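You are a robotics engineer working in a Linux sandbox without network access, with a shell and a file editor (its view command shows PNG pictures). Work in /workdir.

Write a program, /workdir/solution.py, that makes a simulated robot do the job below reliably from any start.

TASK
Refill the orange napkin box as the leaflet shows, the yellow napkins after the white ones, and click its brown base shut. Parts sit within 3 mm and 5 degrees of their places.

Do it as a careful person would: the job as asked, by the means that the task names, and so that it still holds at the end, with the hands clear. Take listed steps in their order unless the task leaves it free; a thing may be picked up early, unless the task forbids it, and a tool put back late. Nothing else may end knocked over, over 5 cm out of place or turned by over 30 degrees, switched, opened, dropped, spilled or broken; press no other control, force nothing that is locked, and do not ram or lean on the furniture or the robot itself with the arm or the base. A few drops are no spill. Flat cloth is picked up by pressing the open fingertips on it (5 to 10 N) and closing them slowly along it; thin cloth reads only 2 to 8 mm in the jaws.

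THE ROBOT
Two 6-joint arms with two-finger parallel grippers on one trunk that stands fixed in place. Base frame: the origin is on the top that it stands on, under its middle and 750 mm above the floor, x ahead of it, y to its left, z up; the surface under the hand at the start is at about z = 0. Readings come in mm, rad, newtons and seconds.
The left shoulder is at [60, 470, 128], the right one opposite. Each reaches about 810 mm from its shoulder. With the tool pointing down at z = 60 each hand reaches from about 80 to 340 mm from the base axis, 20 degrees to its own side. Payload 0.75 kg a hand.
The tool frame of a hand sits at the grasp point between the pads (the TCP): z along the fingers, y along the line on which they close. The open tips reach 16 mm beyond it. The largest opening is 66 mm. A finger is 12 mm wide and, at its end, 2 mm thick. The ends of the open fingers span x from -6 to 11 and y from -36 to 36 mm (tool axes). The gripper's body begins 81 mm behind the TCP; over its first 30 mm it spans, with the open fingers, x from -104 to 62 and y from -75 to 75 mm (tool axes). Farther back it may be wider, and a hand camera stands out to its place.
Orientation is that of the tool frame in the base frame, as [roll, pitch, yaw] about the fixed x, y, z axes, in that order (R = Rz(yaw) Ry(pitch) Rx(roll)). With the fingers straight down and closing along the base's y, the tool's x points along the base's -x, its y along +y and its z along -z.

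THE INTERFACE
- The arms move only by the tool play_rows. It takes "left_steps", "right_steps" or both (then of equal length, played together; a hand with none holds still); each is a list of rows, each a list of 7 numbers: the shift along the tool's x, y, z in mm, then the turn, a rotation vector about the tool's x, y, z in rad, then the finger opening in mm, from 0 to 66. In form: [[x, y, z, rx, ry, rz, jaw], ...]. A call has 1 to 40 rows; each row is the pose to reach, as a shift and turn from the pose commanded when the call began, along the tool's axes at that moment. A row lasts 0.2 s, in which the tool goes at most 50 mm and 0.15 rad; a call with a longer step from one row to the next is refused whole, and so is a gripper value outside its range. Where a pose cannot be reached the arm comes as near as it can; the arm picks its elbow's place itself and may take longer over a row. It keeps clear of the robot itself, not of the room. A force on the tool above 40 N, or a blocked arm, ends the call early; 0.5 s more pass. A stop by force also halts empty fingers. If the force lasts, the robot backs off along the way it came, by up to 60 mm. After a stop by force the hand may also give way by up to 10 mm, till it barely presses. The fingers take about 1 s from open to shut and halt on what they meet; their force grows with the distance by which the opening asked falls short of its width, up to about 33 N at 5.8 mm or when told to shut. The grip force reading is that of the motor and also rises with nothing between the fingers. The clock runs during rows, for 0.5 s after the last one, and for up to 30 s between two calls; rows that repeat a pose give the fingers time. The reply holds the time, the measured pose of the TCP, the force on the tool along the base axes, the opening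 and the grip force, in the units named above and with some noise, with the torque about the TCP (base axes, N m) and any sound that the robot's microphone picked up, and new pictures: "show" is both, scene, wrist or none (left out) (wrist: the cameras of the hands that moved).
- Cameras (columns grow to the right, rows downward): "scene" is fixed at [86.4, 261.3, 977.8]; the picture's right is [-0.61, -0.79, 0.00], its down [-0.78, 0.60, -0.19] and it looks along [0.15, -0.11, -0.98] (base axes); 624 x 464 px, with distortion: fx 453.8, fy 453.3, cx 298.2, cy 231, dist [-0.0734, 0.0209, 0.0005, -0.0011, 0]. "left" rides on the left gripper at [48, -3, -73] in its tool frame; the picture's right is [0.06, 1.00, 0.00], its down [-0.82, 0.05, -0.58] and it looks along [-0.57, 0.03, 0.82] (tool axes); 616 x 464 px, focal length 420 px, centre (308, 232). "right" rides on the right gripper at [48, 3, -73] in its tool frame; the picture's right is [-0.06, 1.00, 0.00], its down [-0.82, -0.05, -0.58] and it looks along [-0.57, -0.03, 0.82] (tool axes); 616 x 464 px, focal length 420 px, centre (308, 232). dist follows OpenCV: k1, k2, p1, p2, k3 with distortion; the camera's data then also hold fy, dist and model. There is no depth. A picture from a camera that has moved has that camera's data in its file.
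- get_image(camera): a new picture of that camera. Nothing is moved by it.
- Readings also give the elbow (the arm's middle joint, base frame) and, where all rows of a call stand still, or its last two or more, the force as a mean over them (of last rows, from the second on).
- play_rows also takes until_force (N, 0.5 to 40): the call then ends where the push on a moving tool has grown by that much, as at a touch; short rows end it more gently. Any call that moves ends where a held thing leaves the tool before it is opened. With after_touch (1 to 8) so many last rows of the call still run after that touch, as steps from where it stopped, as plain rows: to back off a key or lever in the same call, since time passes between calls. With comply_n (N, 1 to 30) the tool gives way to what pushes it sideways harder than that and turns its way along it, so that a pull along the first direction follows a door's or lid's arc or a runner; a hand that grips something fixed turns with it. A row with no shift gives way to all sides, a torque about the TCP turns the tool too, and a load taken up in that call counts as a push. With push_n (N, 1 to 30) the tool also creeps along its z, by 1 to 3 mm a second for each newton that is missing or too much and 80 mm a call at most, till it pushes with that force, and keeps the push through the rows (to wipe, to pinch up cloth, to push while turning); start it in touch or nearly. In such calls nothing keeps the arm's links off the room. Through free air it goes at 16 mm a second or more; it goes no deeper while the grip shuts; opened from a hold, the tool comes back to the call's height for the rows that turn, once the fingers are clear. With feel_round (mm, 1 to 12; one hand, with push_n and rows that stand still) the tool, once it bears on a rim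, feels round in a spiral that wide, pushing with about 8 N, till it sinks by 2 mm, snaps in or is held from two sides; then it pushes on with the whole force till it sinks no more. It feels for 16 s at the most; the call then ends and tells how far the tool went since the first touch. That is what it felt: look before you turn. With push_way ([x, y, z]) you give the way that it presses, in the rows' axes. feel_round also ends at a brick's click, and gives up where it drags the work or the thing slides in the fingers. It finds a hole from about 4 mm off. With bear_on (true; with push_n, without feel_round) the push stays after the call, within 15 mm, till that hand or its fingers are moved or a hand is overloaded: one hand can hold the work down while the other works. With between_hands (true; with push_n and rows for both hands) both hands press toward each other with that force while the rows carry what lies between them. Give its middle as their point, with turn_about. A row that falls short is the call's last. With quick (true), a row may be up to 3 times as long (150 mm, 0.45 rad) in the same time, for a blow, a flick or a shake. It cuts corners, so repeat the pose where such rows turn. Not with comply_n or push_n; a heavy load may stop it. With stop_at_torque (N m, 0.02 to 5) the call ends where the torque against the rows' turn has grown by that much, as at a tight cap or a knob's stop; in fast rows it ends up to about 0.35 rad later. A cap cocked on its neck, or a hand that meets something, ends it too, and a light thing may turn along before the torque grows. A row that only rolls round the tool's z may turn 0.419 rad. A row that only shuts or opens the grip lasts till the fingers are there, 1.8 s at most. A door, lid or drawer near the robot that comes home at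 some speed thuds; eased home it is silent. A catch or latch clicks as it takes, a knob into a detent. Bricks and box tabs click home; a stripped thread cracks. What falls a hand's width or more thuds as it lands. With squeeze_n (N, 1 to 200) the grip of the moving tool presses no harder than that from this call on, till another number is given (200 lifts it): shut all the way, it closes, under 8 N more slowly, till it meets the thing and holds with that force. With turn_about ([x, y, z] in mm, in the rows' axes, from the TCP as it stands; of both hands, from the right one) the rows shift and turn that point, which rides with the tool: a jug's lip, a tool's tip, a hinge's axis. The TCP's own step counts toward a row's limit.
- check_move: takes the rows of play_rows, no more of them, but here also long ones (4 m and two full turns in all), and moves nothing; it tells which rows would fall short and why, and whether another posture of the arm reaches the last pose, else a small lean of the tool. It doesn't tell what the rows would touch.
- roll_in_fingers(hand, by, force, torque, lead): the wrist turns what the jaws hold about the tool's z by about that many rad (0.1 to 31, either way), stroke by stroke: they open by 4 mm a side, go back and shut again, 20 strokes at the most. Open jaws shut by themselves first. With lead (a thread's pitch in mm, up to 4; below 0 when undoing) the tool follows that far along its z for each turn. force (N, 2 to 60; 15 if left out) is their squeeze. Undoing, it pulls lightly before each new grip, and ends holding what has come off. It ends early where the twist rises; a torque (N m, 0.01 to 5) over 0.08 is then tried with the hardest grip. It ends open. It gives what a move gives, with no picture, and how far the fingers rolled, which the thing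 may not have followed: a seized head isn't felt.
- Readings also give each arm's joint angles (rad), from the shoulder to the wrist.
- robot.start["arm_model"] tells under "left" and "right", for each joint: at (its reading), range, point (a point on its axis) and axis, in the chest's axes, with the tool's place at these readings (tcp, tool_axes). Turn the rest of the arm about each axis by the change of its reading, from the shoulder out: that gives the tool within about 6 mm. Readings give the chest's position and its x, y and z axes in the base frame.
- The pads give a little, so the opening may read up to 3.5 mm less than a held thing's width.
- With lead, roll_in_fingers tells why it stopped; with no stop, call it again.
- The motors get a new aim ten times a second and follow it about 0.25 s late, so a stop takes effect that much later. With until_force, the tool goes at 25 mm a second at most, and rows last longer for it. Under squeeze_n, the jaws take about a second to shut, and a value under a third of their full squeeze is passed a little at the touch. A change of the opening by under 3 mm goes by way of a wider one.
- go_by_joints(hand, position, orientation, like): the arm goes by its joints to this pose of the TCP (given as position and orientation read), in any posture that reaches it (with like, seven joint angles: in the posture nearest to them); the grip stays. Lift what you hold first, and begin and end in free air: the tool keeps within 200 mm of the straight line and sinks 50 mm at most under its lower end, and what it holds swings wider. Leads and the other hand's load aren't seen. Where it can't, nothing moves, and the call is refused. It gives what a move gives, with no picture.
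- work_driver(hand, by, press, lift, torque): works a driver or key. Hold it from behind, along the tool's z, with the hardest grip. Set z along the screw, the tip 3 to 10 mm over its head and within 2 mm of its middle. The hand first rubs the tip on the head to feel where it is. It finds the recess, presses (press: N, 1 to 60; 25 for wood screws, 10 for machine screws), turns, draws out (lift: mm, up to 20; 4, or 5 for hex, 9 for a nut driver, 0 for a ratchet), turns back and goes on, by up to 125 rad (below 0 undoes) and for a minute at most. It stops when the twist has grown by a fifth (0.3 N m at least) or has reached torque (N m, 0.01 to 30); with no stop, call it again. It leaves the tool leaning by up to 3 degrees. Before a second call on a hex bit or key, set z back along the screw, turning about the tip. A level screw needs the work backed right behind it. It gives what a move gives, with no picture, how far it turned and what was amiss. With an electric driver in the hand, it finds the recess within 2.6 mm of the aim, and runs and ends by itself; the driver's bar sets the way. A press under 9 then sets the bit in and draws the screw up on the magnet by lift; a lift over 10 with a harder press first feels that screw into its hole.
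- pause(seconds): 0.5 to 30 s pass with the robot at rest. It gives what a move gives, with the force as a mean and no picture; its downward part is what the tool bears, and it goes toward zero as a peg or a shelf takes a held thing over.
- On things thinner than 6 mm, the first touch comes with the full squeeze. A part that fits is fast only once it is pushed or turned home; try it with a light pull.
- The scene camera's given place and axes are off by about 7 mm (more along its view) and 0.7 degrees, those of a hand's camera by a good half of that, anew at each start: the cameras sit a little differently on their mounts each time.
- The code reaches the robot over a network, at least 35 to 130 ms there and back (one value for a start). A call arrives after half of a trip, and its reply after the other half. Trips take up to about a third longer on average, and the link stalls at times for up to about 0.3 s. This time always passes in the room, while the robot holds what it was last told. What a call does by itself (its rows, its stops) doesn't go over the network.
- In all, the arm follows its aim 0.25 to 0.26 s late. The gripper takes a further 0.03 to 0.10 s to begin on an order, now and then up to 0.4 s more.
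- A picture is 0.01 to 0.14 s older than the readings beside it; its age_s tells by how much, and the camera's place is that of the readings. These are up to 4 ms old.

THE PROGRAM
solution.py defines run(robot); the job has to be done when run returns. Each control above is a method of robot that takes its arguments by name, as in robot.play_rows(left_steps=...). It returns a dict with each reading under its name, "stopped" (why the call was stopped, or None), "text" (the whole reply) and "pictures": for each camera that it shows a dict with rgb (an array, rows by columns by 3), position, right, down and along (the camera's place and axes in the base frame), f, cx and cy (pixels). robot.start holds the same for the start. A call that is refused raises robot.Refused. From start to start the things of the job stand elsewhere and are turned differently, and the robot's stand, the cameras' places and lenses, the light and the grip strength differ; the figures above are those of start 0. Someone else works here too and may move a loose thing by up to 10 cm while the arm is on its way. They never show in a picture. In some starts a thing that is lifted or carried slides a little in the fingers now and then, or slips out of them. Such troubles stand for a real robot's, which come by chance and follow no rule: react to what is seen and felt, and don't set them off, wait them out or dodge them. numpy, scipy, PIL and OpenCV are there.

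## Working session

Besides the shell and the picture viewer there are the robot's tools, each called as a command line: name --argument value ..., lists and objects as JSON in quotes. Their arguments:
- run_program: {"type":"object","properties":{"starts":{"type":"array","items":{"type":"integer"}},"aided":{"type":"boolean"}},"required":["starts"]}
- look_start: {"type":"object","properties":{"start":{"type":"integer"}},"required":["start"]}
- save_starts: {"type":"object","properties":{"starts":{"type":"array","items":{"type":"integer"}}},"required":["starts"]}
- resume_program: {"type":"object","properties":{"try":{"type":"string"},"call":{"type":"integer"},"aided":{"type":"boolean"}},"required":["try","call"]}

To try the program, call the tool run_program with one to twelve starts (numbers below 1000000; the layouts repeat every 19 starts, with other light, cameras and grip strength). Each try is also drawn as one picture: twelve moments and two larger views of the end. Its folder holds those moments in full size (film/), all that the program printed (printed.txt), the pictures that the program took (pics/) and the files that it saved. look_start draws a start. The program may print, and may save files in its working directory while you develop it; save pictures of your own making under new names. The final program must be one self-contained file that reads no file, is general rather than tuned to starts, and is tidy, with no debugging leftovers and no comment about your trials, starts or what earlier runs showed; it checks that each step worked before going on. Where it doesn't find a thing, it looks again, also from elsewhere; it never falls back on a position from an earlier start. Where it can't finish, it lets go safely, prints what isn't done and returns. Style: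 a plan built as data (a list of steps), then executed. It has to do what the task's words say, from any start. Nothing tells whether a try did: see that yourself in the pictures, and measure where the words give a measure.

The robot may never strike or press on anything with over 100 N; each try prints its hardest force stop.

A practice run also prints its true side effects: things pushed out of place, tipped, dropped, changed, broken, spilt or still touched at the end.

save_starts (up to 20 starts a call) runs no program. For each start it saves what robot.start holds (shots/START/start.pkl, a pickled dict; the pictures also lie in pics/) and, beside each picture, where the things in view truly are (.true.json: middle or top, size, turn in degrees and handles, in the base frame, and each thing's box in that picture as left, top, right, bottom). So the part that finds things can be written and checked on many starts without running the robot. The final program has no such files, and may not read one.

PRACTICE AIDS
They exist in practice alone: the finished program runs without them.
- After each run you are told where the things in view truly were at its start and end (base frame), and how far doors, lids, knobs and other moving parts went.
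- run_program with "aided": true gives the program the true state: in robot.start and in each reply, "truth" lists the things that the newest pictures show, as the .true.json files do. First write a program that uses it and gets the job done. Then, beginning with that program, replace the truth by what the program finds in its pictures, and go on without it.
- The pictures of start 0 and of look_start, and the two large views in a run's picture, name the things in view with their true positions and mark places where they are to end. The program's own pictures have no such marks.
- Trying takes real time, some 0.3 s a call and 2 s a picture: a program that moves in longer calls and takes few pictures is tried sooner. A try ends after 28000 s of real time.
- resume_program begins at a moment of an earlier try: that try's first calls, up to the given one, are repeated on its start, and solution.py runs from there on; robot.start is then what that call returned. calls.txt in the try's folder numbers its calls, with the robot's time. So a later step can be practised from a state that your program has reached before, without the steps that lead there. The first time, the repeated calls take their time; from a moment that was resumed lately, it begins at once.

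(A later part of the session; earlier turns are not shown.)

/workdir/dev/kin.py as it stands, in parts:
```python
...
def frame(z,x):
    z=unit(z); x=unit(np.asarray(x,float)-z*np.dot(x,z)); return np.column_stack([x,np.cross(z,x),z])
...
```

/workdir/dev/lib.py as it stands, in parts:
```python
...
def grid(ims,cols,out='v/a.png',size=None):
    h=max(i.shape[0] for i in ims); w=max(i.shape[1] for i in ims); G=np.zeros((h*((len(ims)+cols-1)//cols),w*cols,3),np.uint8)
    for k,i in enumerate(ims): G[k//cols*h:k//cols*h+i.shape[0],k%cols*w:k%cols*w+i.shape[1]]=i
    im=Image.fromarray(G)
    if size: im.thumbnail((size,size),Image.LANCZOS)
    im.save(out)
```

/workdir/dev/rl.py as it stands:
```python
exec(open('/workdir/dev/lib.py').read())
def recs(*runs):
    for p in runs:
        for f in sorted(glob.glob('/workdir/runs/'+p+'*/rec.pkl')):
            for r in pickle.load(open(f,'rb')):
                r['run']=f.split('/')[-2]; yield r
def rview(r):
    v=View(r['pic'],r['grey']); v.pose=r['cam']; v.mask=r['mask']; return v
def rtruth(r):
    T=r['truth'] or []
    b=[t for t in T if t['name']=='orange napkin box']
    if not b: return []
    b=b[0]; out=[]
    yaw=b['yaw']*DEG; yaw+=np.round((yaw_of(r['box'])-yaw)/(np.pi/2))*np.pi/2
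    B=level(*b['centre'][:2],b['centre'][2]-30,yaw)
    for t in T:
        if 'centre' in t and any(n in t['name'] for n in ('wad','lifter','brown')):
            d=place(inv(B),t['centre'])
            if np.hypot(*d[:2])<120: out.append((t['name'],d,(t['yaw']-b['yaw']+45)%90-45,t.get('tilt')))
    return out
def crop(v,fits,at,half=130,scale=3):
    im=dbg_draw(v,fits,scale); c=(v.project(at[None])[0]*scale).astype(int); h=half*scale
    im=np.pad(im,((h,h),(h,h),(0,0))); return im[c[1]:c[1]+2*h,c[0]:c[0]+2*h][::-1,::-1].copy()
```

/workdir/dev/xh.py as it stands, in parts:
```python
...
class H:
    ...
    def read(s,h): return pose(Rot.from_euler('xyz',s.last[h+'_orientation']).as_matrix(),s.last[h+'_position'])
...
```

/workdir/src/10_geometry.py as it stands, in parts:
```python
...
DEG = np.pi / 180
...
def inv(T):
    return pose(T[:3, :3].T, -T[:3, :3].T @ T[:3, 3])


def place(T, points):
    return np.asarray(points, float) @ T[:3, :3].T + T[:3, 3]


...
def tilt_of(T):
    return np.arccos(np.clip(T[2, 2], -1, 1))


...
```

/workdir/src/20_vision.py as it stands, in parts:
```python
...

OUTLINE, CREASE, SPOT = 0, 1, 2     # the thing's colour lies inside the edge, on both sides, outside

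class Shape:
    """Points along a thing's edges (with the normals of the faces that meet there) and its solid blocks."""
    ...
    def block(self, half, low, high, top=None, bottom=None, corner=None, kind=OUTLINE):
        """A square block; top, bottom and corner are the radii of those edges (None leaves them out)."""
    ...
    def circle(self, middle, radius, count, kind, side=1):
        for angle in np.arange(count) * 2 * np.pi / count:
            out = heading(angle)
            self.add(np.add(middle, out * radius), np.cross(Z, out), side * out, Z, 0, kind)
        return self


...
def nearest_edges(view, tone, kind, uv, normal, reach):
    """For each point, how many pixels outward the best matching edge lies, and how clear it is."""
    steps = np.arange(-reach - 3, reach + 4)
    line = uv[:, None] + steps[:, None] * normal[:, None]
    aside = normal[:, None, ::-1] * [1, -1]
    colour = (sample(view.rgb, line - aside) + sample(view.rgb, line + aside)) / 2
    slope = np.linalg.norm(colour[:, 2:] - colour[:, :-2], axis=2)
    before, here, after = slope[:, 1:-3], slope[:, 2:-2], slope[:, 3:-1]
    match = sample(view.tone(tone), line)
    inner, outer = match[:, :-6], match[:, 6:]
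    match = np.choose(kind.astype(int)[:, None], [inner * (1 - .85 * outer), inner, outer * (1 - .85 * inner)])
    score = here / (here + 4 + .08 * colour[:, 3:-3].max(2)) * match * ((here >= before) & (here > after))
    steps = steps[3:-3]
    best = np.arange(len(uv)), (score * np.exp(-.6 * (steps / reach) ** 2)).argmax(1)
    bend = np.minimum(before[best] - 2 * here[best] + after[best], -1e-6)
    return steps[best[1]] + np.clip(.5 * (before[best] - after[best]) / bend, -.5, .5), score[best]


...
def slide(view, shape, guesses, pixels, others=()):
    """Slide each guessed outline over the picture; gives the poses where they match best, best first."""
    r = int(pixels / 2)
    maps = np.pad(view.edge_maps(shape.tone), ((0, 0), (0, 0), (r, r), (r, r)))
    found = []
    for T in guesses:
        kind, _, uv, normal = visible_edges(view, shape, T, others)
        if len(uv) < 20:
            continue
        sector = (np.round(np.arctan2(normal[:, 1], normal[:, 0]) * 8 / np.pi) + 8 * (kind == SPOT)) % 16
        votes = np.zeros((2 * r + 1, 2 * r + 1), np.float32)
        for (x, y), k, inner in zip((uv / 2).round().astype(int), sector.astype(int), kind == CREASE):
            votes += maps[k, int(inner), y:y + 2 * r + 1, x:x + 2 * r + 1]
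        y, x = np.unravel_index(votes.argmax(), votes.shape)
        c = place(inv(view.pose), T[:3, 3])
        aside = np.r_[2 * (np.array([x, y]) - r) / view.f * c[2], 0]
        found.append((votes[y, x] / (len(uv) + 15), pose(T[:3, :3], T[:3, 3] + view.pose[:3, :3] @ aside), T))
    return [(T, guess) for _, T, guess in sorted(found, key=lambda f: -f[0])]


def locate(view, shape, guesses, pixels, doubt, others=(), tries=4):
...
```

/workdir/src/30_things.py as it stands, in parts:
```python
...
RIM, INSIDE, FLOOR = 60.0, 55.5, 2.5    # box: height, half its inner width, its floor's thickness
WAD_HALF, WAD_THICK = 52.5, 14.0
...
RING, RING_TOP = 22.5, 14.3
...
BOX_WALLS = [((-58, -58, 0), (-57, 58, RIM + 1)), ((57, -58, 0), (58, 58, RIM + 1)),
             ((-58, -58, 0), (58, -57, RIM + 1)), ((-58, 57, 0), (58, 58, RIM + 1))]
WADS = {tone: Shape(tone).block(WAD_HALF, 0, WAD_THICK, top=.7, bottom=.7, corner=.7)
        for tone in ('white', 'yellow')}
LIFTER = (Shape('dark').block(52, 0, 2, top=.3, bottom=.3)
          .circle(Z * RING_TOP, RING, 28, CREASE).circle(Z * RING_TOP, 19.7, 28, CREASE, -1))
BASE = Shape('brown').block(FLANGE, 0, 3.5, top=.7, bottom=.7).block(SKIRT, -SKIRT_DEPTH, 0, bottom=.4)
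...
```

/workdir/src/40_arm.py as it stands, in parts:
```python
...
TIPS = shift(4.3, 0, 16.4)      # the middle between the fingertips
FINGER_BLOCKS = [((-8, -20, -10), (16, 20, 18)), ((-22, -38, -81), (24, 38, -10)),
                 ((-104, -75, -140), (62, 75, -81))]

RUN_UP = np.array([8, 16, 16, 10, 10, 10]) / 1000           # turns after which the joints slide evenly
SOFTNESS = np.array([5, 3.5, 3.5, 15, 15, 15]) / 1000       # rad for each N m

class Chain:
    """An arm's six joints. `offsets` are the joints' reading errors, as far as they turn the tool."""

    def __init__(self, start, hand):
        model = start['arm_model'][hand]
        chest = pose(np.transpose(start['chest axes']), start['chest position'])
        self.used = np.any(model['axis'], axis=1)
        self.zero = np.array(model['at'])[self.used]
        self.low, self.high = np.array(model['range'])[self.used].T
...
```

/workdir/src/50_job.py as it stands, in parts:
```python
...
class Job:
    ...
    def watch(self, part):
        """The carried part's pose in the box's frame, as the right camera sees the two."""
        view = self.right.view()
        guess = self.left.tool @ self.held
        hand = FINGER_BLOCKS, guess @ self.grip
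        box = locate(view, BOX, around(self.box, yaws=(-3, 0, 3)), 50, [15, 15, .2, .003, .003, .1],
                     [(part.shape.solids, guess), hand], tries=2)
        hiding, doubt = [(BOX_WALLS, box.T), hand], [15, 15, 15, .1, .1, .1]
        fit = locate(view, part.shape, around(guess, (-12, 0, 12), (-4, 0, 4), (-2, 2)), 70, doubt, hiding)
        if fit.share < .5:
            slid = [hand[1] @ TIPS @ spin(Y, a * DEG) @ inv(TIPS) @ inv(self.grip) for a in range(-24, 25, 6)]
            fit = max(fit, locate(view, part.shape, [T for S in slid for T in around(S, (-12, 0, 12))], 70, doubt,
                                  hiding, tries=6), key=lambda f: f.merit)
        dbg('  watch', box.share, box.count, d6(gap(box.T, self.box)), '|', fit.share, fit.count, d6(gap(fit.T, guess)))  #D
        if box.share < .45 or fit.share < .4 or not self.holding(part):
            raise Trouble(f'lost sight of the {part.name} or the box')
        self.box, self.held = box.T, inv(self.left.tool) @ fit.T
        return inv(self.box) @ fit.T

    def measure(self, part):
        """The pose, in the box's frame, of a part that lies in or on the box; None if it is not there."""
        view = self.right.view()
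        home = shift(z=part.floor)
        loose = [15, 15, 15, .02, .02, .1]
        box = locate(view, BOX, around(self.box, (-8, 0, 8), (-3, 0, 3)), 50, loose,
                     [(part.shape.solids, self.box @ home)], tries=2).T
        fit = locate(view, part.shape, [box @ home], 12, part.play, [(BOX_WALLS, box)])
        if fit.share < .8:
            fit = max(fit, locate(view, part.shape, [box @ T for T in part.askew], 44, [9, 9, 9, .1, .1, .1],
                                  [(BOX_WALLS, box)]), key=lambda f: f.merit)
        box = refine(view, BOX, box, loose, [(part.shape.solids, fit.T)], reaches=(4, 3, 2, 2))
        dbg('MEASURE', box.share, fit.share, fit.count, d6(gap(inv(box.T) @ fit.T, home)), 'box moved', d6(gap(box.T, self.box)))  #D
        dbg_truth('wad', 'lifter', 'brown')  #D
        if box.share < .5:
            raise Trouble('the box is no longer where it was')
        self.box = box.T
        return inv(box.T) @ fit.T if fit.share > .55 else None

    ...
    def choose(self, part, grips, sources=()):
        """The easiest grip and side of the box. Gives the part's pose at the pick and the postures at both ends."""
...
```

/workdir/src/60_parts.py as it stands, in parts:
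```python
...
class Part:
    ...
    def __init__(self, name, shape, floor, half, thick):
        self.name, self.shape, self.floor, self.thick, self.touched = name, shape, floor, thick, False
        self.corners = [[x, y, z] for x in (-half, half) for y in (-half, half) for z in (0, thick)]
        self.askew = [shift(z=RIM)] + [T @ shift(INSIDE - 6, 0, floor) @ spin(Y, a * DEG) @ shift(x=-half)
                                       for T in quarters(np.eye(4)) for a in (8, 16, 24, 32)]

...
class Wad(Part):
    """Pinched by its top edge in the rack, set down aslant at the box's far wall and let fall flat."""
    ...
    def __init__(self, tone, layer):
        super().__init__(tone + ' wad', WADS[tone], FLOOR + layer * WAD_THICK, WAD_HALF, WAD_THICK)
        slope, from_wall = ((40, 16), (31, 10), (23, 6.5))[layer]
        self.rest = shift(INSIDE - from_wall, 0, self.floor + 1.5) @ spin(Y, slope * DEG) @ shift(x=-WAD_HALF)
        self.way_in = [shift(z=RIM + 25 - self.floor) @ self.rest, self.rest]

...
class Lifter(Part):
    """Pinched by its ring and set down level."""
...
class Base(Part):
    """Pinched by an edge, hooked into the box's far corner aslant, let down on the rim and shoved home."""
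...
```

View /workdir/v/a.png

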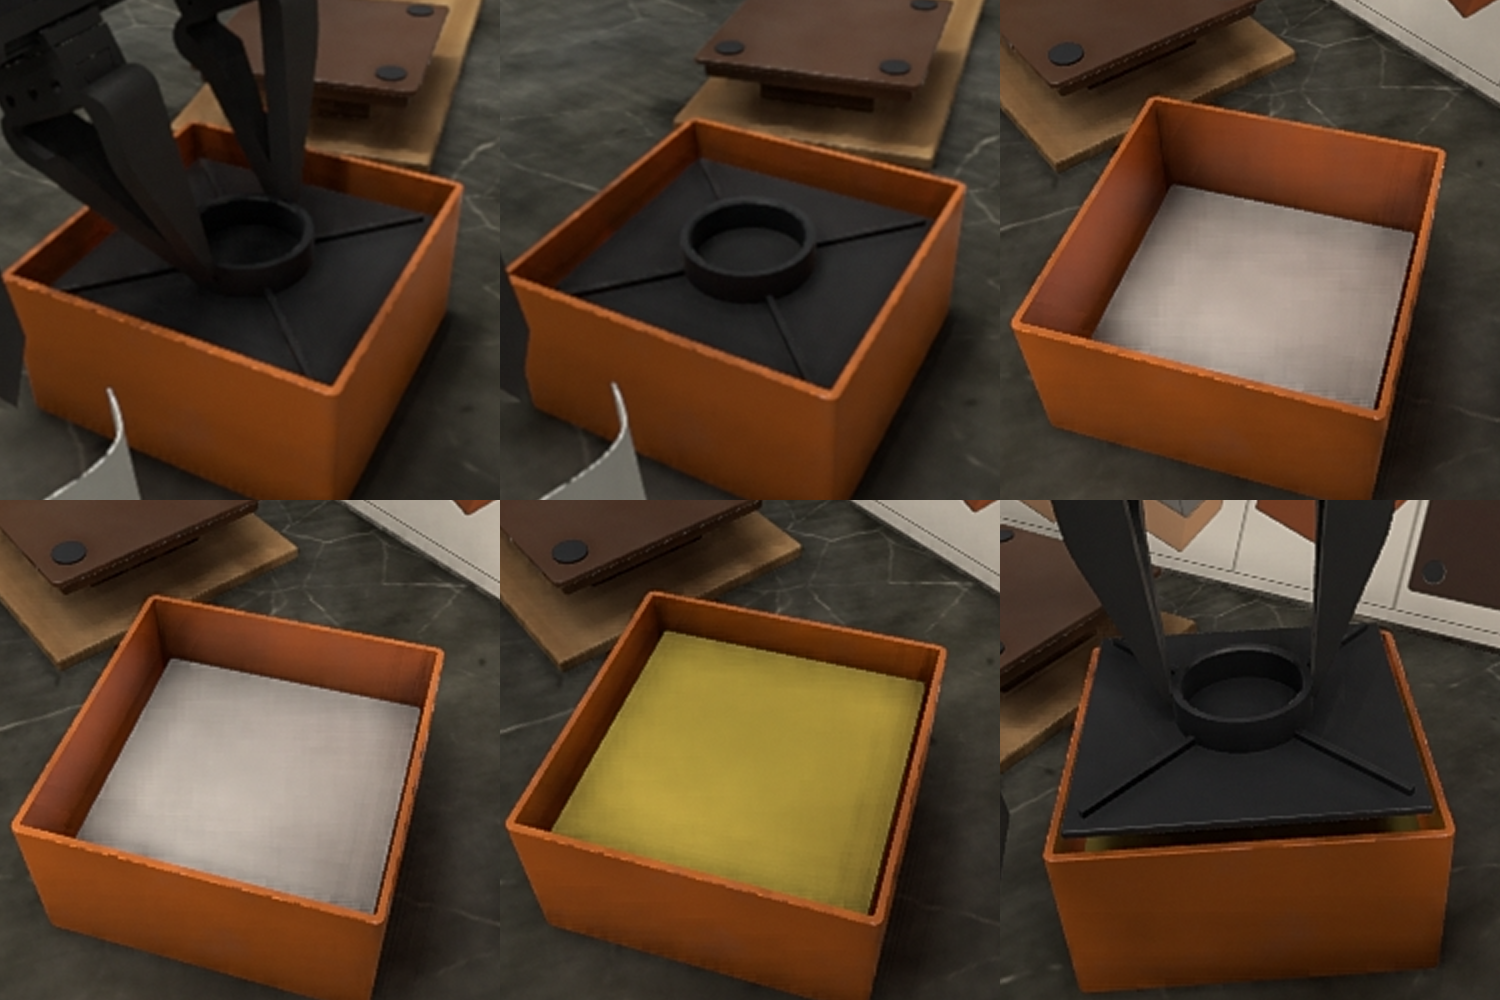

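```bash
cd /workdir && python3 - <<'EOF'
p='src/30_things.py'; s=open(p).read()
s=s.replace("""LIFTER = (Shape('dark').block(52, 0, 2, top=.3, bottom=.3)
          .circle(Z * RING_TOP, RING, 28, CREASE).circle(Z * RING_TOP, 19.7, 28, CREASE, -1))""",
"""WAD_TOPS = {tone: Shape(tone).block(WAD_HALF, 0, WAD_THICK, top=.7, kind=CREASE) for tone in WADS}
LIFTER = (Shape('dark').block(52, 0, 2, top=.3, kind=CREASE)
          .circle(Z * RING_TOP, RING, 28, CREASE).circle(Z * RING_TOP, 19.7, 28, CREASE, -1))""")
open(p,'w').write(s)
p='src/40_arm.py'; s=open(p).read()
s=s.replace("""FINGER_BLOCKS = [((-8, -20, -10), (16, 20, 18)), ((-22, -38, -81), (24, 38, -10)),
                 ((-104, -75, -140), (62, 75, -81))]

""","\n")
s=s.replace("""class Chain:""","""def hand_blocks(width):
    \"\"\"Blocks that enclose the hand at that opening, in the tool's frame.\"\"\"
    blocks = [((-104, -75, -140), (62, 75, -81))]
    for x, out, low, high in (((-8, 16), 13, -10, 18), ((-22, 24), 31, -81, -10)):
        near, far = width / 2 - 2, width / 2 + out
        blocks += [((x[0], near, low), (x[1], far, high)), ((x[0], -far, low), (x[1], -near, high))]
    return blocks


class Chain:""")
open(p,'w').write(s)
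p='src/50_job.py'; s=open(p).read()
s=s.replace("FINGER_BLOCKS, guess","hand_blocks(part.width), guess")
s=s.replace("""        fit = locate(view, part.shape, [box @ home], 12, part.play, [(BOX_WALLS, box)])""","""        fit = locate(view, part.lying, [box @ home], 12, part.play, [(BOX_WALLS, box)])""")
s=s.replace("""locate(view, part.shape, [box @ T for T in part.askew]""","""locate(view, part.lying, [box @ T for T in part.askew]""")
open(p,'w').write(s)
p='src/60_parts.py'; s=open(p).read()
s=s.replace("""        self.corners = [[x, y, z] for x in (-half, half)""","""        self.lying = shape      # the edges that show once it is in the box
        self.corners = [[x, y, z] for x in (-half, half)""")
s=s.replace("""        slope, from_wall =""","""        self.lying = WAD_TOPS[tone]
        slope, from_wall =""")
open(p,'w').write(s)
EOF
cat >> dev/rl.py <<'EOF'
import types
def rpart(r):
    n=r['part']
    if 'wad' in n: return Wad(n.split()[0],int(round((r['floor']-FLOOR)/WAD_THICK)))
    return Lifter() if 'lifter' in n else Base()
def rjob(r):
    j=object.__new__(Job); v=rview(r)
    j.right=types.SimpleNamespace(view=lambda:v); j.left=types.SimpleNamespace(tool=r['tool'],jaw=0,width=r['width'])
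    j.box,j.grip,j.held=r['box'],r['grip'],r['held']; j.watched=r.get('watched',0)
    return j,v
MID={'white':7,'yello':7,'lifte':7.15,'brown':-0.7}
def rerr(r,T,part):
    c=place(T,Z*MID[r['part'][:5]]); tr=[t for t in rtruth(r) if t[0][:5]==r['part'][:5]]
    tr=[t for t in tr if np.linalg.norm(t[1]-c)<13.5]
    if not tr: return None
    t=min(tr,key=lambda t:np.linalg.norm(t[1]-c))
    tilt=t[3] if t[3]<90 else 180-t[3]
    return np.r_[c-t[1],tilt_of(T)/DEG-tilt]
def rrun(r):
    j,v=rjob(r); part=rpart(r); fits=[]
    global dbg_fit
    dbg_fit=lambda v,s,f: fits.append(f)
    try: T=getattr(j,r['kind'])(part)
    except Trouble as e: T=None
    return T,j,v,fits,part
EOF
cat > dev/ev.py <<'EOF'
exec(open('/workdir/dev/rl.py').read())
kind,name,runs=sys.argv[1],sys.argv[2],sys.argv[3].split(',')
verbose='-v' in sys.argv
E=[]
for r in recs(*runs):
    if r['kind']==kind and name in r['part']:
        T,j,v,fits,part=rrun(r)
        e=None if T is None else rerr(r,T,part)
        if e is not None: E.append(e)
        if verbose or e is None or np.abs(e[:2]).max()>2: print(r['run'],r['call'],'err',e,'share',[round(f.share,2) for f in fits],[int(f.count) for f in fits], None if T is None else T[:3,3])
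E=np.array(E); np.set_printoptions(precision=2); print(len(E),'mean',E.mean(0),'sd',E.std(0),'max',np.abs(E).max(0))
EOF
python3 dev/ev.py measure wad 013 -v; python3 dev/ev.py measure lifter 013 -v;  python3 dev/ev.py watch lifter 013 -v
```

```text
013_start1 44 err [-0.6 -0.1  0.5  0. ] share [np.float32(1.0), np.float32(0.69), np.float32(0.63)] [143, 45, 38] [-1.6 -0.3  2.5]
013_start1 56 err [ 0.  -0.5  0.5  0. ] share [np.float32(1.0), np.float32(0.69), np.float32(0.65)] [144, 45, 39] [ 0.2 -1.5  2.5]
013_start1 84 err [-0.1  0.2  0.4  0.1] share [np.float32(1.0), np.float32(0.98)] [143, 70] [-2.  -0.2 16.4]
013_start1 112 err [-0.1  0.5  0.3  0.1] share [np.float32(1.0), np.float32(1.0)] [144, 74] [ 1.8  1.  30.3]
013_start2 34 err [-0.4  0.4  0.4  0.4] share [np.float32(0.96), np.float32(0.89)] [138, 60] [-1.8  0.2  2.4]
013_start2 44 err [ 0.2 -0.3  0.4  0.4] share [np.float32(0.99), np.float32(0.91)] [142, 60] [-0.6  0.4  2.4]
013_start2 51 err [-0.3 -0.3  0.4  0.3] share [np.float32(1.0), np.float32(0.9)] [143, 59] [0.3 0.5 2.4]
013_start2 82 err [-0.3  0.1  0.3  0.5] share [np.float32(0.99), np.float32(1.0)] [142, 72] [-2.   1.4 16.3]
013_start2 92 err [-0.4  0.3  0.4  0.4] share [np.float32(0.92), np.float32(0.98)] [132, 70] [-0.4  0.4 16.4]
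013_start2 99 err [ 0.5 -0.6  0.4  0.4] share [np.float32(0.92), np.float32(0.96)] [133, 67] [ 1.1  0.3 16.4]
013_start2 125 err [0.3 0.3 0.5 0.1] share [np.float32(0.91), np.float32(1.0)] [131, 76] [-1.5  2.9 30.5]
013_start2 135 err [0.8 0.6 0.5 0.3] share [np.float32(0.89), np.float32(0.83)] [128, 63] [-1.7  2.4 30.5]
013_start2 142 err [0.2 0.9 0.3 0.6] share [np.float32(0.94), np.float32(1.0)] [136, 76] [-1.2  0.7 30.3]
013_start2 149 err [1.  0.2 0.3 0.5] share [np.float32(0.92), np.float32(1.0)] [132, 76] [ 0.2  0.8 30.3]
013_start2 156 err [0.1 0.3 0.3 0.5] share [np.float32(0.92), np.float32(0.99)] [132, 74] [ 1.5  0.6 30.3]
15 mean [0.05 0.14 0.38 0.31] sd [0.44 0.4  0.07 0.19] max [1.01 0.89 0.5  0.62]
013_start1 160 err [-0.  -1.3  0.6  0.1] share [np.float32(0.91), np.float32(0.85)] [131, 89] [ 1.2 -2.1 44.5]
013_start1 170 err [ 0.1 -0.4  0.7  0.2] share [np.float32(0.92), np.float32(0.87)] [132, 113] [-1.8 -0.9 44.5]
013_start1 178 err [-0.2 -0.5  0.5  0.3] share [np.float32(0.91), np.float32(0.88)] [130, 116] [-1.8  2.2 44.4]
013_start1 185 err [-0.1 -0.3  0.5  0.2] share [np.float32(0.93), np.float32(0.88)] [133, 113] [-2.  -0.8 44.4]
013_start2 214 err [ 0.7 -0.   0.7  0.2] share [np.float32(0.98), np.float32(0.89)] [140, 115] [ 0.7 -0.  44.5]
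5 mean [ 0.11 -0.51  0.6   0.19] sd [0.31 0.44 0.07 0.04] max [0.69 1.34 0.68 0.27]
013_start1 134 err [ 1.3 -2.2  0.4  0.6] share [np.float32(0.88), np.float32(0.89)] [87, 88] [ 0.6  5.8 82.2]
013_start1 136 err [ 1.4 -1.2  0.1  0. ] share [np.float32(0.87), np.float32(0.84)] [79, 82] [ 0.5 -1.5 67.9]
013_start1 138 err [ 1.3 -0.5  0.5 -0.9] share [np.float32(0.87), np.float32(0.82)] [78, 82] [ 1.  -3.6 66.3]
013_start1 140 err [ 1.6 -1.8  1.7 -0.1] share [np.float32(0.84), np.float32(0.9)] [90, 87] [ 3.4 -9.9 58.5]
013_start1 146 err [-2.9  5.  -4.7 -0.2] share [np.float32(0.85), np.float32(0.98)] [91, 54] [-2.8  4.1 41.1]
013_start1 150 err [ 1.1 -2.3  0.5 -0.3] share [np.float32(0.85), np.float32(0.87)] [92, 89] [  8.5 -11.2  61.4]
013_start1 156 err [-5.8  8.8 -7.6  2.2] share [np.float32(0.84), np.float32(0.96)] [90, 39] [-5.   8.3 37.3]
013_start2 178 err [-0.5  0.5 -0.9  0.3] share [np.float32(1.0), np.float32(0.88)] [75, 117] [-11.4  -7.8  85.9]
013_start2 180 err [ 3.5  1.   2.2 -0.4] share [np.float32(0.99), np.float32(0.75)] [115, 106] [ 6.5  0.2 68. ]
013_start2 182 err [ 0.6  0.5  0.3 -0.9] share [np.float32(1.0), np.float32(0.71)] [115, 96] [-4.  -0.2 64.2]
013_start2 184 err [-1.   0.4 -0.6 -0.1] share [np.float32(1.0), np.float32(0.8)] [116, 109] [-1.8 -0.5 59.3]
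013_start2 186 err [-0.1  0.6  0.2  0.2] share [np.float32(0.93), np.float32(0.83)] [106, 116] [ 1.1  0.8 67. ]
013_start2 188 err [-0.5  1.  -0.3 -0.5] share [np.float32(0.97), np.float32(0.91)] [112, 124] [-3.   1.5 62.6]
013_start2 206 err [ 1.9 -0.1  0.6 -0.5] share [np.float32(0.92), np.float32(0.69)] [88, 98] [18.5  9.1 75.5]
013_start2 208 err [ 0.  -0.3 -0.5  0.5] share [np.float32(1.0), np.float32(0.86)] [89, 102] [ 0.7  0.5 64.4]
013_start2 210 err [ 0.1  0.3 -0.2 -0.6] share [np.float32(0.97), np.float32(0.82)] [112, 72] [ 0.1  0.3 44.7]
16 mean [ 0.12  0.62 -0.52 -0.04] sd [2.08 2.68 2.32 0.71] max [5.83 8.81 7.6  2.18]
```

```bash
cd /workdir && cat > dev/show.py <<'EOF'
exec(open('/workdir/dev/rl.py').read())
want=[a.split(':') for a in sys.argv[2:]]
ims=[]
for run,call in want:
    for r in recs(run):
        if r['call']==int(call):
            T,j,v,fits,part=rrun(r)
            ims.append(crop(v,fits[1:][-1:],place(r['box'],Z*62),half=115,scale=3)); ims[-1]=(255*(ims[-1]/255)**.7).astype(np.uint8)
grid(ims,int(sys.argv[1]),size=1600)
EOF
python3 dev/show.py 2 013_start1:146 013_start1:140 013_start2:180 013_start2:210
```

```text
(no output)
```

View /workdir/v/a.png

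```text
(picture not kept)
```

```bash
cd /workdir && python3 - <<'EOF'
p='src/20_vision.py'; s=open(p).read()
s=s.replace("""OUTLINE, CREASE, SPOT = 0, 1, 2     # the thing's colour lies inside the edge, on both sides, outside""",
"""# Kinds of edges: the thing's colour lies only inside, at least inside, only outside; or the inside is brighter.
OUTLINE, CREASE, SPOT, RIDGE = range(4)""")
s=s.replace("""    match = np.choose(kind.astype(int)[:, None], [inner * (1 - .85 * outer), inner, outer * (1 - .85 * inner)])""",
"""    match = np.choose(kind.astype(int)[:, None], [inner * (1 - .85 * outer), inner, outer * (1 - .85 * inner),
                                                  inner * (colour[:, 2:-4] - colour[:, 4:-2]).sum(2).clip(0, 1)])""")
s=s.replace("sector.astype(int), kind == CREASE):","sector.astype(int), kind % 2):")
s=s.replace("maps[k, int(inner), y","maps[k, int(inner), y")
open(p,'w').write(s)
p='src/30_things.py'; s=open(p).read()
s=s.replace(""".circle(Z * RING_TOP, RING, 28, CREASE).circle(Z * RING_TOP, 19.7, 28, CREASE, -1))""",""".circle(Z * RING_TOP, RING, 28, RIDGE).circle(Z * RING_TOP, 19.7, 28, RIDGE, -1))""")
open(p,'w').write(s)
p='src/50_job.py'; s=open(p).read()
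s=s.replace("""        if fit.share < .5:
            slid""","""        kept = locate(view, part.shape, [guess], 24, [1.2, 1.2, 1.2, .01, .01, .03], hiding)
        if kept.merit > fit.merit - .06:
            fit = kept
        if fit.share < .5:
            slid""")
open(p,'w').write(s)
p='dev/ev.py'; s=open(p).read()
s=s.replace("""        T,j,v,fits,part=rrun(r)
""","""        if kind=='watch' and prev and prev[0]==(r['run'],r['part'],r['floor']) and r['call']-prev[1]<12: r['held']=prev[2]
        T,j,v,fits,part=rrun(r); prev=(r['run'],r['part'],r['floor']),r['call'],j.held
""").replace("E=[]","E=[]; prev=None").replace("[round(f.share,2) for f in fits]","[round(float(f.share),2) for f in fits]")
open(p,'w').write(s)
EOF
python3 dev/ev.py measure lifter 013 ;  python3 dev/ev.py watch lifter 013 -v; python3 dev/ev.py watch wad 013; python3 dev/ev.py watch base 013
```

```text
5 mean [ 0.11 -0.51  0.6   0.19] sd [0.31 0.44 0.07 0.04] max [0.69 1.34 0.68 0.27]
013_start1 134 err [ 1.3 -2.2  0.4  0.6] share [0.88, 0.89, 0.67] [87, 88, 68] [ 0.7  5.7 82.3]
013_start1 136 err [ 1.7 -1.7  0.5  0.3] share [0.87, 0.87, 0.86] [78, 78, 77] [ 0.8 -2.  68.3]
013_start1 138 err [ 1.6 -1.1  0.9 -0.7] share [0.87, 0.87, 0.83] [77, 77, 76] [ 1.3 -4.3 66.8]
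013_start1 140 err [ 1.7 -1.9  1.7 -0.1] share [0.84, 0.92, 0.79] [90, 84, 68] [  3.4 -10.   58.6]
013_start1 146 err [-2.9  4.9 -4.6 -0.2] share [0.85, 0.98, 0.78] [91, 53, 28] [-2.7  4.  41.2]
013_start1 150 err [ 1.1 -2.4  0.5 -0.3] share [0.85, 0.86, 0.82] [91, 86, 32] [  8.5 -11.2  61.4]
013_start1 156 err [-5.5  8.  -6.2  3.8] share [0.82, 0.98, 0.83] [87, 39, 30] [-4.8  7.7 38.7]
013_start2 178 err [-0.5  0.5 -0.9  0.3] share [1.0, 0.88, 0.6] [75, 117, 79] [-11.4  -7.8  85.9]
013_start2 180 err [-0.4  0.2 -0.7 -0.4] share [0.99, 0.75, 0.77] [115, 103, 105] [ 2.6 -0.7 65.1]
013_start2 182 err [-0.2  0.7 -0.3 -0.7] share [1.0, 0.7, 0.69] [115, 93, 91] [-4.8 -0.  63.6]
013_start2 184 err [-1.   0.4 -0.5 -0.2] share [1.0, 0.8, 0.8] [114, 106, 106] [-1.8 -0.5 59.3]
013_start2 186 err [-0.3  0.6  0.   0.2] share [0.93, 0.83, 0.81] [106, 115, 112] [ 1.   0.8 66.9]
013_start2 188 err [-0.5  1.  -0.2 -0.5] share [0.97, 0.91, 0.91] [112, 122, 122] [-3.   1.5 62.7]
013_start2 206 err [ 1.9 -0.1  0.6 -0.5] share [0.92, 0.67, 0.53] [88, 95, 72] [18.4  9.1 75.4]
013_start2 208 err [ 0.1 -0.3 -0.4  0.5] share [1.0, 0.84, 0.78] [89, 98, 90] [ 0.7  0.5 64.4]
013_start2 210 err [ 0.1  0.3 -0.2 -0.6] share [0.97, 0.82, 0.82] [112, 72, 72] [ 0.   0.3 44.7]
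16 mean [-0.11  0.44 -0.59  0.09] sd [1.85 2.57 1.96 1.05] max [5.5  8.03 6.18 3.83]
013_start1 74 err [-3.3  0.5 -0.4 -2.1] share [0.97, 0.61, 0.48] [71, 62, 49] [ -0.8   5.9 109.5]
013_start2 26 err [-2.  -0.7 -1.1  0. ] share [0.93, 0.86, 0.51] [90, 87, 52] [-14.9  -3.4 118.7]
013_start2 28 err [-2.2 -0.4 -2.   0. ] share [0.99, 0.9, 0.9] [91, 92, 92] [-1.1  0.5 97.7]
013_start2 30 err [-2.1 -1.1 -2.1  0.1] share [0.9, 0.97, 0.97] [96, 64, 64] [-0.2 -0.8 37.5]
013_start2 68 err [-2.9 -1.9 -3.6 -0.5] share [0.93, 0.73, 0.52] [89, 74, 53] [ -6.9  -0.5 105.5]
013_start2 70 err [-3.5 -1.8 -3.  -0.6] share [0.95, 0.75, 0.68] [86, 76, 70] [ 4.8  0.8 90.9]
013_start2 72 err [-2.6 -1.3 -3.5 -0. ] share [0.99, 0.68, 0.68] [89, 69, 69] [ 0.6  1.2 91.5]
013_start2 74 err [-3.1 -1.9 -4.6  0.1] share [0.76, 0.98, 0.97] [80, 66, 67] [-0.4 -1.5 44.4]
013_start2 78 err [-2.6 -0.9 -3.7  0.4] share [0.76, 0.96, 0.94] [81, 67, 65] [ 0.   0.7 45.3]
013_start2 117 err [-5.6 -3.2 -3.5 -0.7] share [0.97, 0.92, 0.73] [91, 94, 75] [ 1.5 -6.6 96.1]
013_start2 119 err [-4.1 -2.1 -3.8 -1. ] share [1.0, 0.97, 0.97] [90, 100, 99] [ 0.6  1.2 84.7]
013_start2 121 err [-4.3 -1.7 -4.2 -0.9] share [0.88, 1.0, 0.99] [91, 72, 71] [-1.7  0.6 53.4]
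24 mean [-2.08 -0.58 -1.85 -0.37] sd [1.36 1.05 1.44 0.72] max [5.56 3.16 4.57 2.11]
8 mean [-1.36 -0.03 -0.69 -0.19] sd [0.51 0.36 0.34 0.31] max [1.98 0.6  1.11 0.62]
```

```bash
cd /workdir && sed -i 's/place(r\[.box.\],Z\*62),half=115,scale=3/place(r["box"],T[:3,3] if T is not None else Z*62),half=115,scale=3/' dev/show.py && python3 dev/show.py 2 013_start2:119 013_start2:121 013_start2:72 013_start1:106
```

```text
(no output)
```

View /workdir/v/a.png

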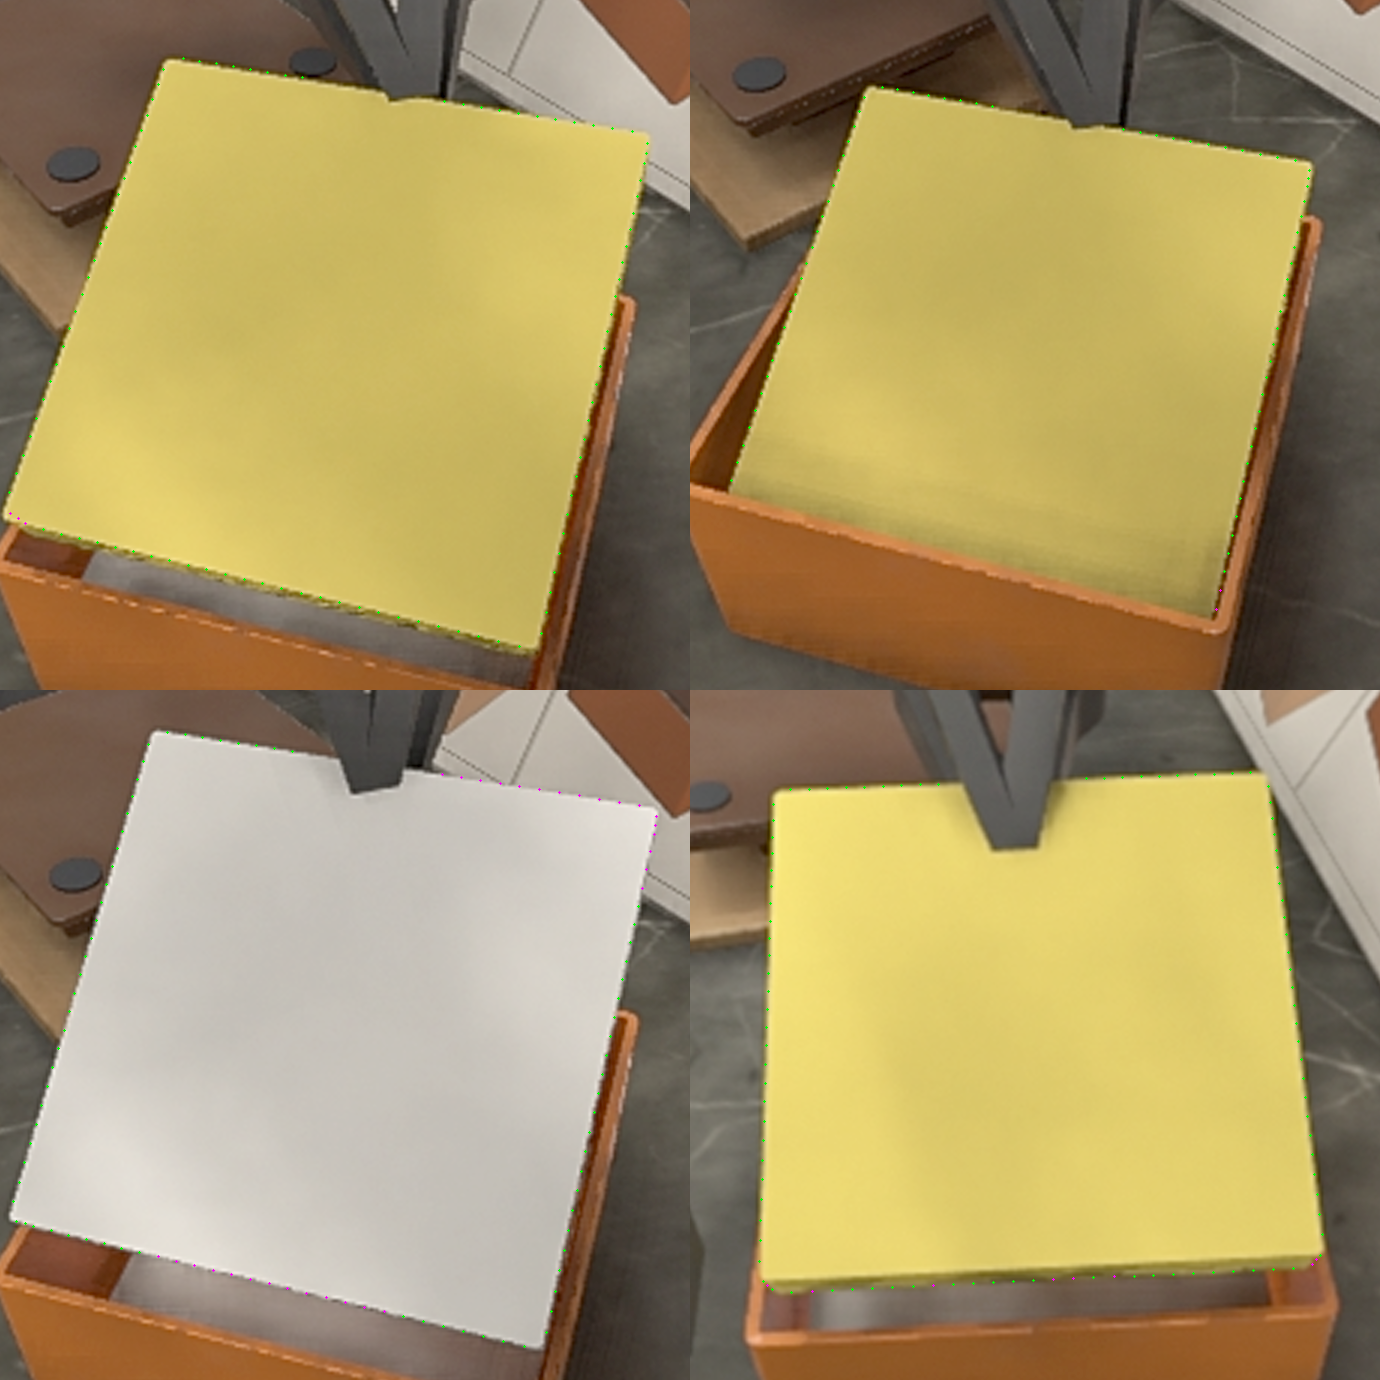

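```bash
cd /workdir && sed -n '1,400p' runs/013_start2/dbg.txt | sed -e 's/\[ */[/g' -e 's/  */ /g' | awk -F'[][]' '$2>=100 && $2<=119' | cut -c1-170; cat > /tmp/a.py <<'EOF'
exec(open('/workdir/dev/rl.py').read())
for r in recs('013'):
    if r['kind']=='watch' and 'wad' in r['part']:
        T,j,v,fits,part=rrun(r)
        print(r['run'],r['call'],'tips in part',place(inv(j.held),TIPS[:3,3]), r['width'])
EOF
python3 /tmp/a.py
```

```text
[100] go left 0.0 [66. -49. 124. -5. 103. 75.]
[100] route 0.0 1
[101] swing left [66. -49. 124. -5. 103. 74.] [-8.2 0.6 0. 1.4 -0.3 -5.3] 201.5
[102] settled left [-0.2 0.2 -0.2] [0.1 0. -0. ]
[103] rack 0.95 104.0 [233.4 0.8 55.9]
[103] choose 2.02 [25. -15. 107. 8. 105. 24.] [50. 27. 95. 80. 63. 144.] side -143.55
[103] go right 0.02 [79. -13. 109. -8. 77. 19.]
[103] route 0.0 1
[104] swing right [79. -13. 109. -8. 77. 19.] [-2.1 -4.5 -3.8 0.3 0.7 -1.9] 205.1
[105] settled right [-0.1 -1. 2.9] [0.4 -0.1 -0. ]
[106] sight right 0.97 139.51 [-0.1 -0.2 -0. ] [-0.1 -0. -0. ]
[106] route 0.0 1
[107] swing left [25. -15. 107. 8. 105. 24.] [1.9 -0.3 0.7 -1.2 1.7 -0.4] 209.4
[108] settled left [0.1 -0.1 0.5] [0.2 -0. 0.1]
[109] wad 0.88 97.29 [1.3 1.4 0.3] [-1.1 -0. -0.1]
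[110] settled left [0.5 0.5 -0.2] [0.1 0. -0.1]
[111] moved left [-0.4 0. 1.1] [-0.2 -0.1 0.2]
[112] width 13.1
[113] moved left [-0.5 0.1 -0.3] [-0.1 0.2 0.1]
[113] route 7.5 2
[114] swing left [36. -7. 98. 42. 85. 86.] [-4.3 32.5 -9.2 -0.8 5.6 -4.2] 223.6
[115] swing left [50. 23. 92. 76. 65. 151.] [-2.6 1.3 -15.4 -3.2 -0.1 0. ] 225.7
[116] settled left [1.7 -0.3 -0.9] [-0.1 -0.2 0.3]
[117] watch 0.97 91.0 [-0.7 -1.7 -0.1] [0. 0. 0.] | 0.92 94.97 [-7.1 3.5 -10.1] [0.5 0. -0.3]
[118] settled left [1.3 0.1 -0.7] [0. -0.1 0. ]
[119] watch 1.0 90.0 [0.1 -0.1 -0. ] [0. -0. -0.] | 0.97 100.0 [-0.5 -1.3 0.6] [0. 0.3 0.1]
[119] steer miss [0. 1.3 -0.1] [-0.2 -0.2 0.1]
013_start1 26 tips in part [-37.7  -5.7  10.3] 12.7
013_start1 28 tips in part [-38.2  -6.5  11.9] 12.7
013_start1 30 tips in part [-38.4  -6.3  12.2] 12.7
013_start1 32 tips in part [-38.9  -7.8  12.6] 12.7
013_start1 36 tips in part [-38.8  -8.   12.6] 12.7
013_start1 40 tips in part [-38.9  -8.1  12.2] 12.7
013_start1 74 tips in part [-38.6  -7.   12.8] 12.8
013_start1 76 tips in part [-40.6  -7.6  12.1] 12.8
013_start1 78 tips in part [-40.3  -8.   11.9] 12.8
013_start1 80 tips in part [-41.1  -9.2  12.4] 12.8
013_start1 104 tips in part [-29.6 -11.2  11. ] 12.5
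013_start1 106 tips in part [-29.8 -11.6  11. ] 12.5
013_start1 108 tips in part [-31.6 -11.9  11.7] 12.5
013_start2 26 tips in part [-28.    1.4  16.2] 13.0
013_start2 28 tips in part [-28.2   1.   15.5] 13.0
013_start2 30 tips in part [-28.8   1.1  15.4] 13.0
013_start2 68 tips in part [-38.6  -1.4  13.9] 12.8
013_start2 70 tips in part [-43.   -1.6  13. ] 12.8
013_start2 72 tips in part [-43.4  -2.   13.4] 12.8
013_start2 74 tips in part [-43.6  -2.3  13.7] 12.8
013_start2 78 tips in part [-44.1  -2.9  11.7] 12.8
013_start2 117 tips in part [-44.9   6.7  14.7] 12.5
013_start2 119 tips in part [-45.7   6.   14. ] 12.5
013_start2 121 tips in part [-46.4   5.4  13.3] 12.5
```

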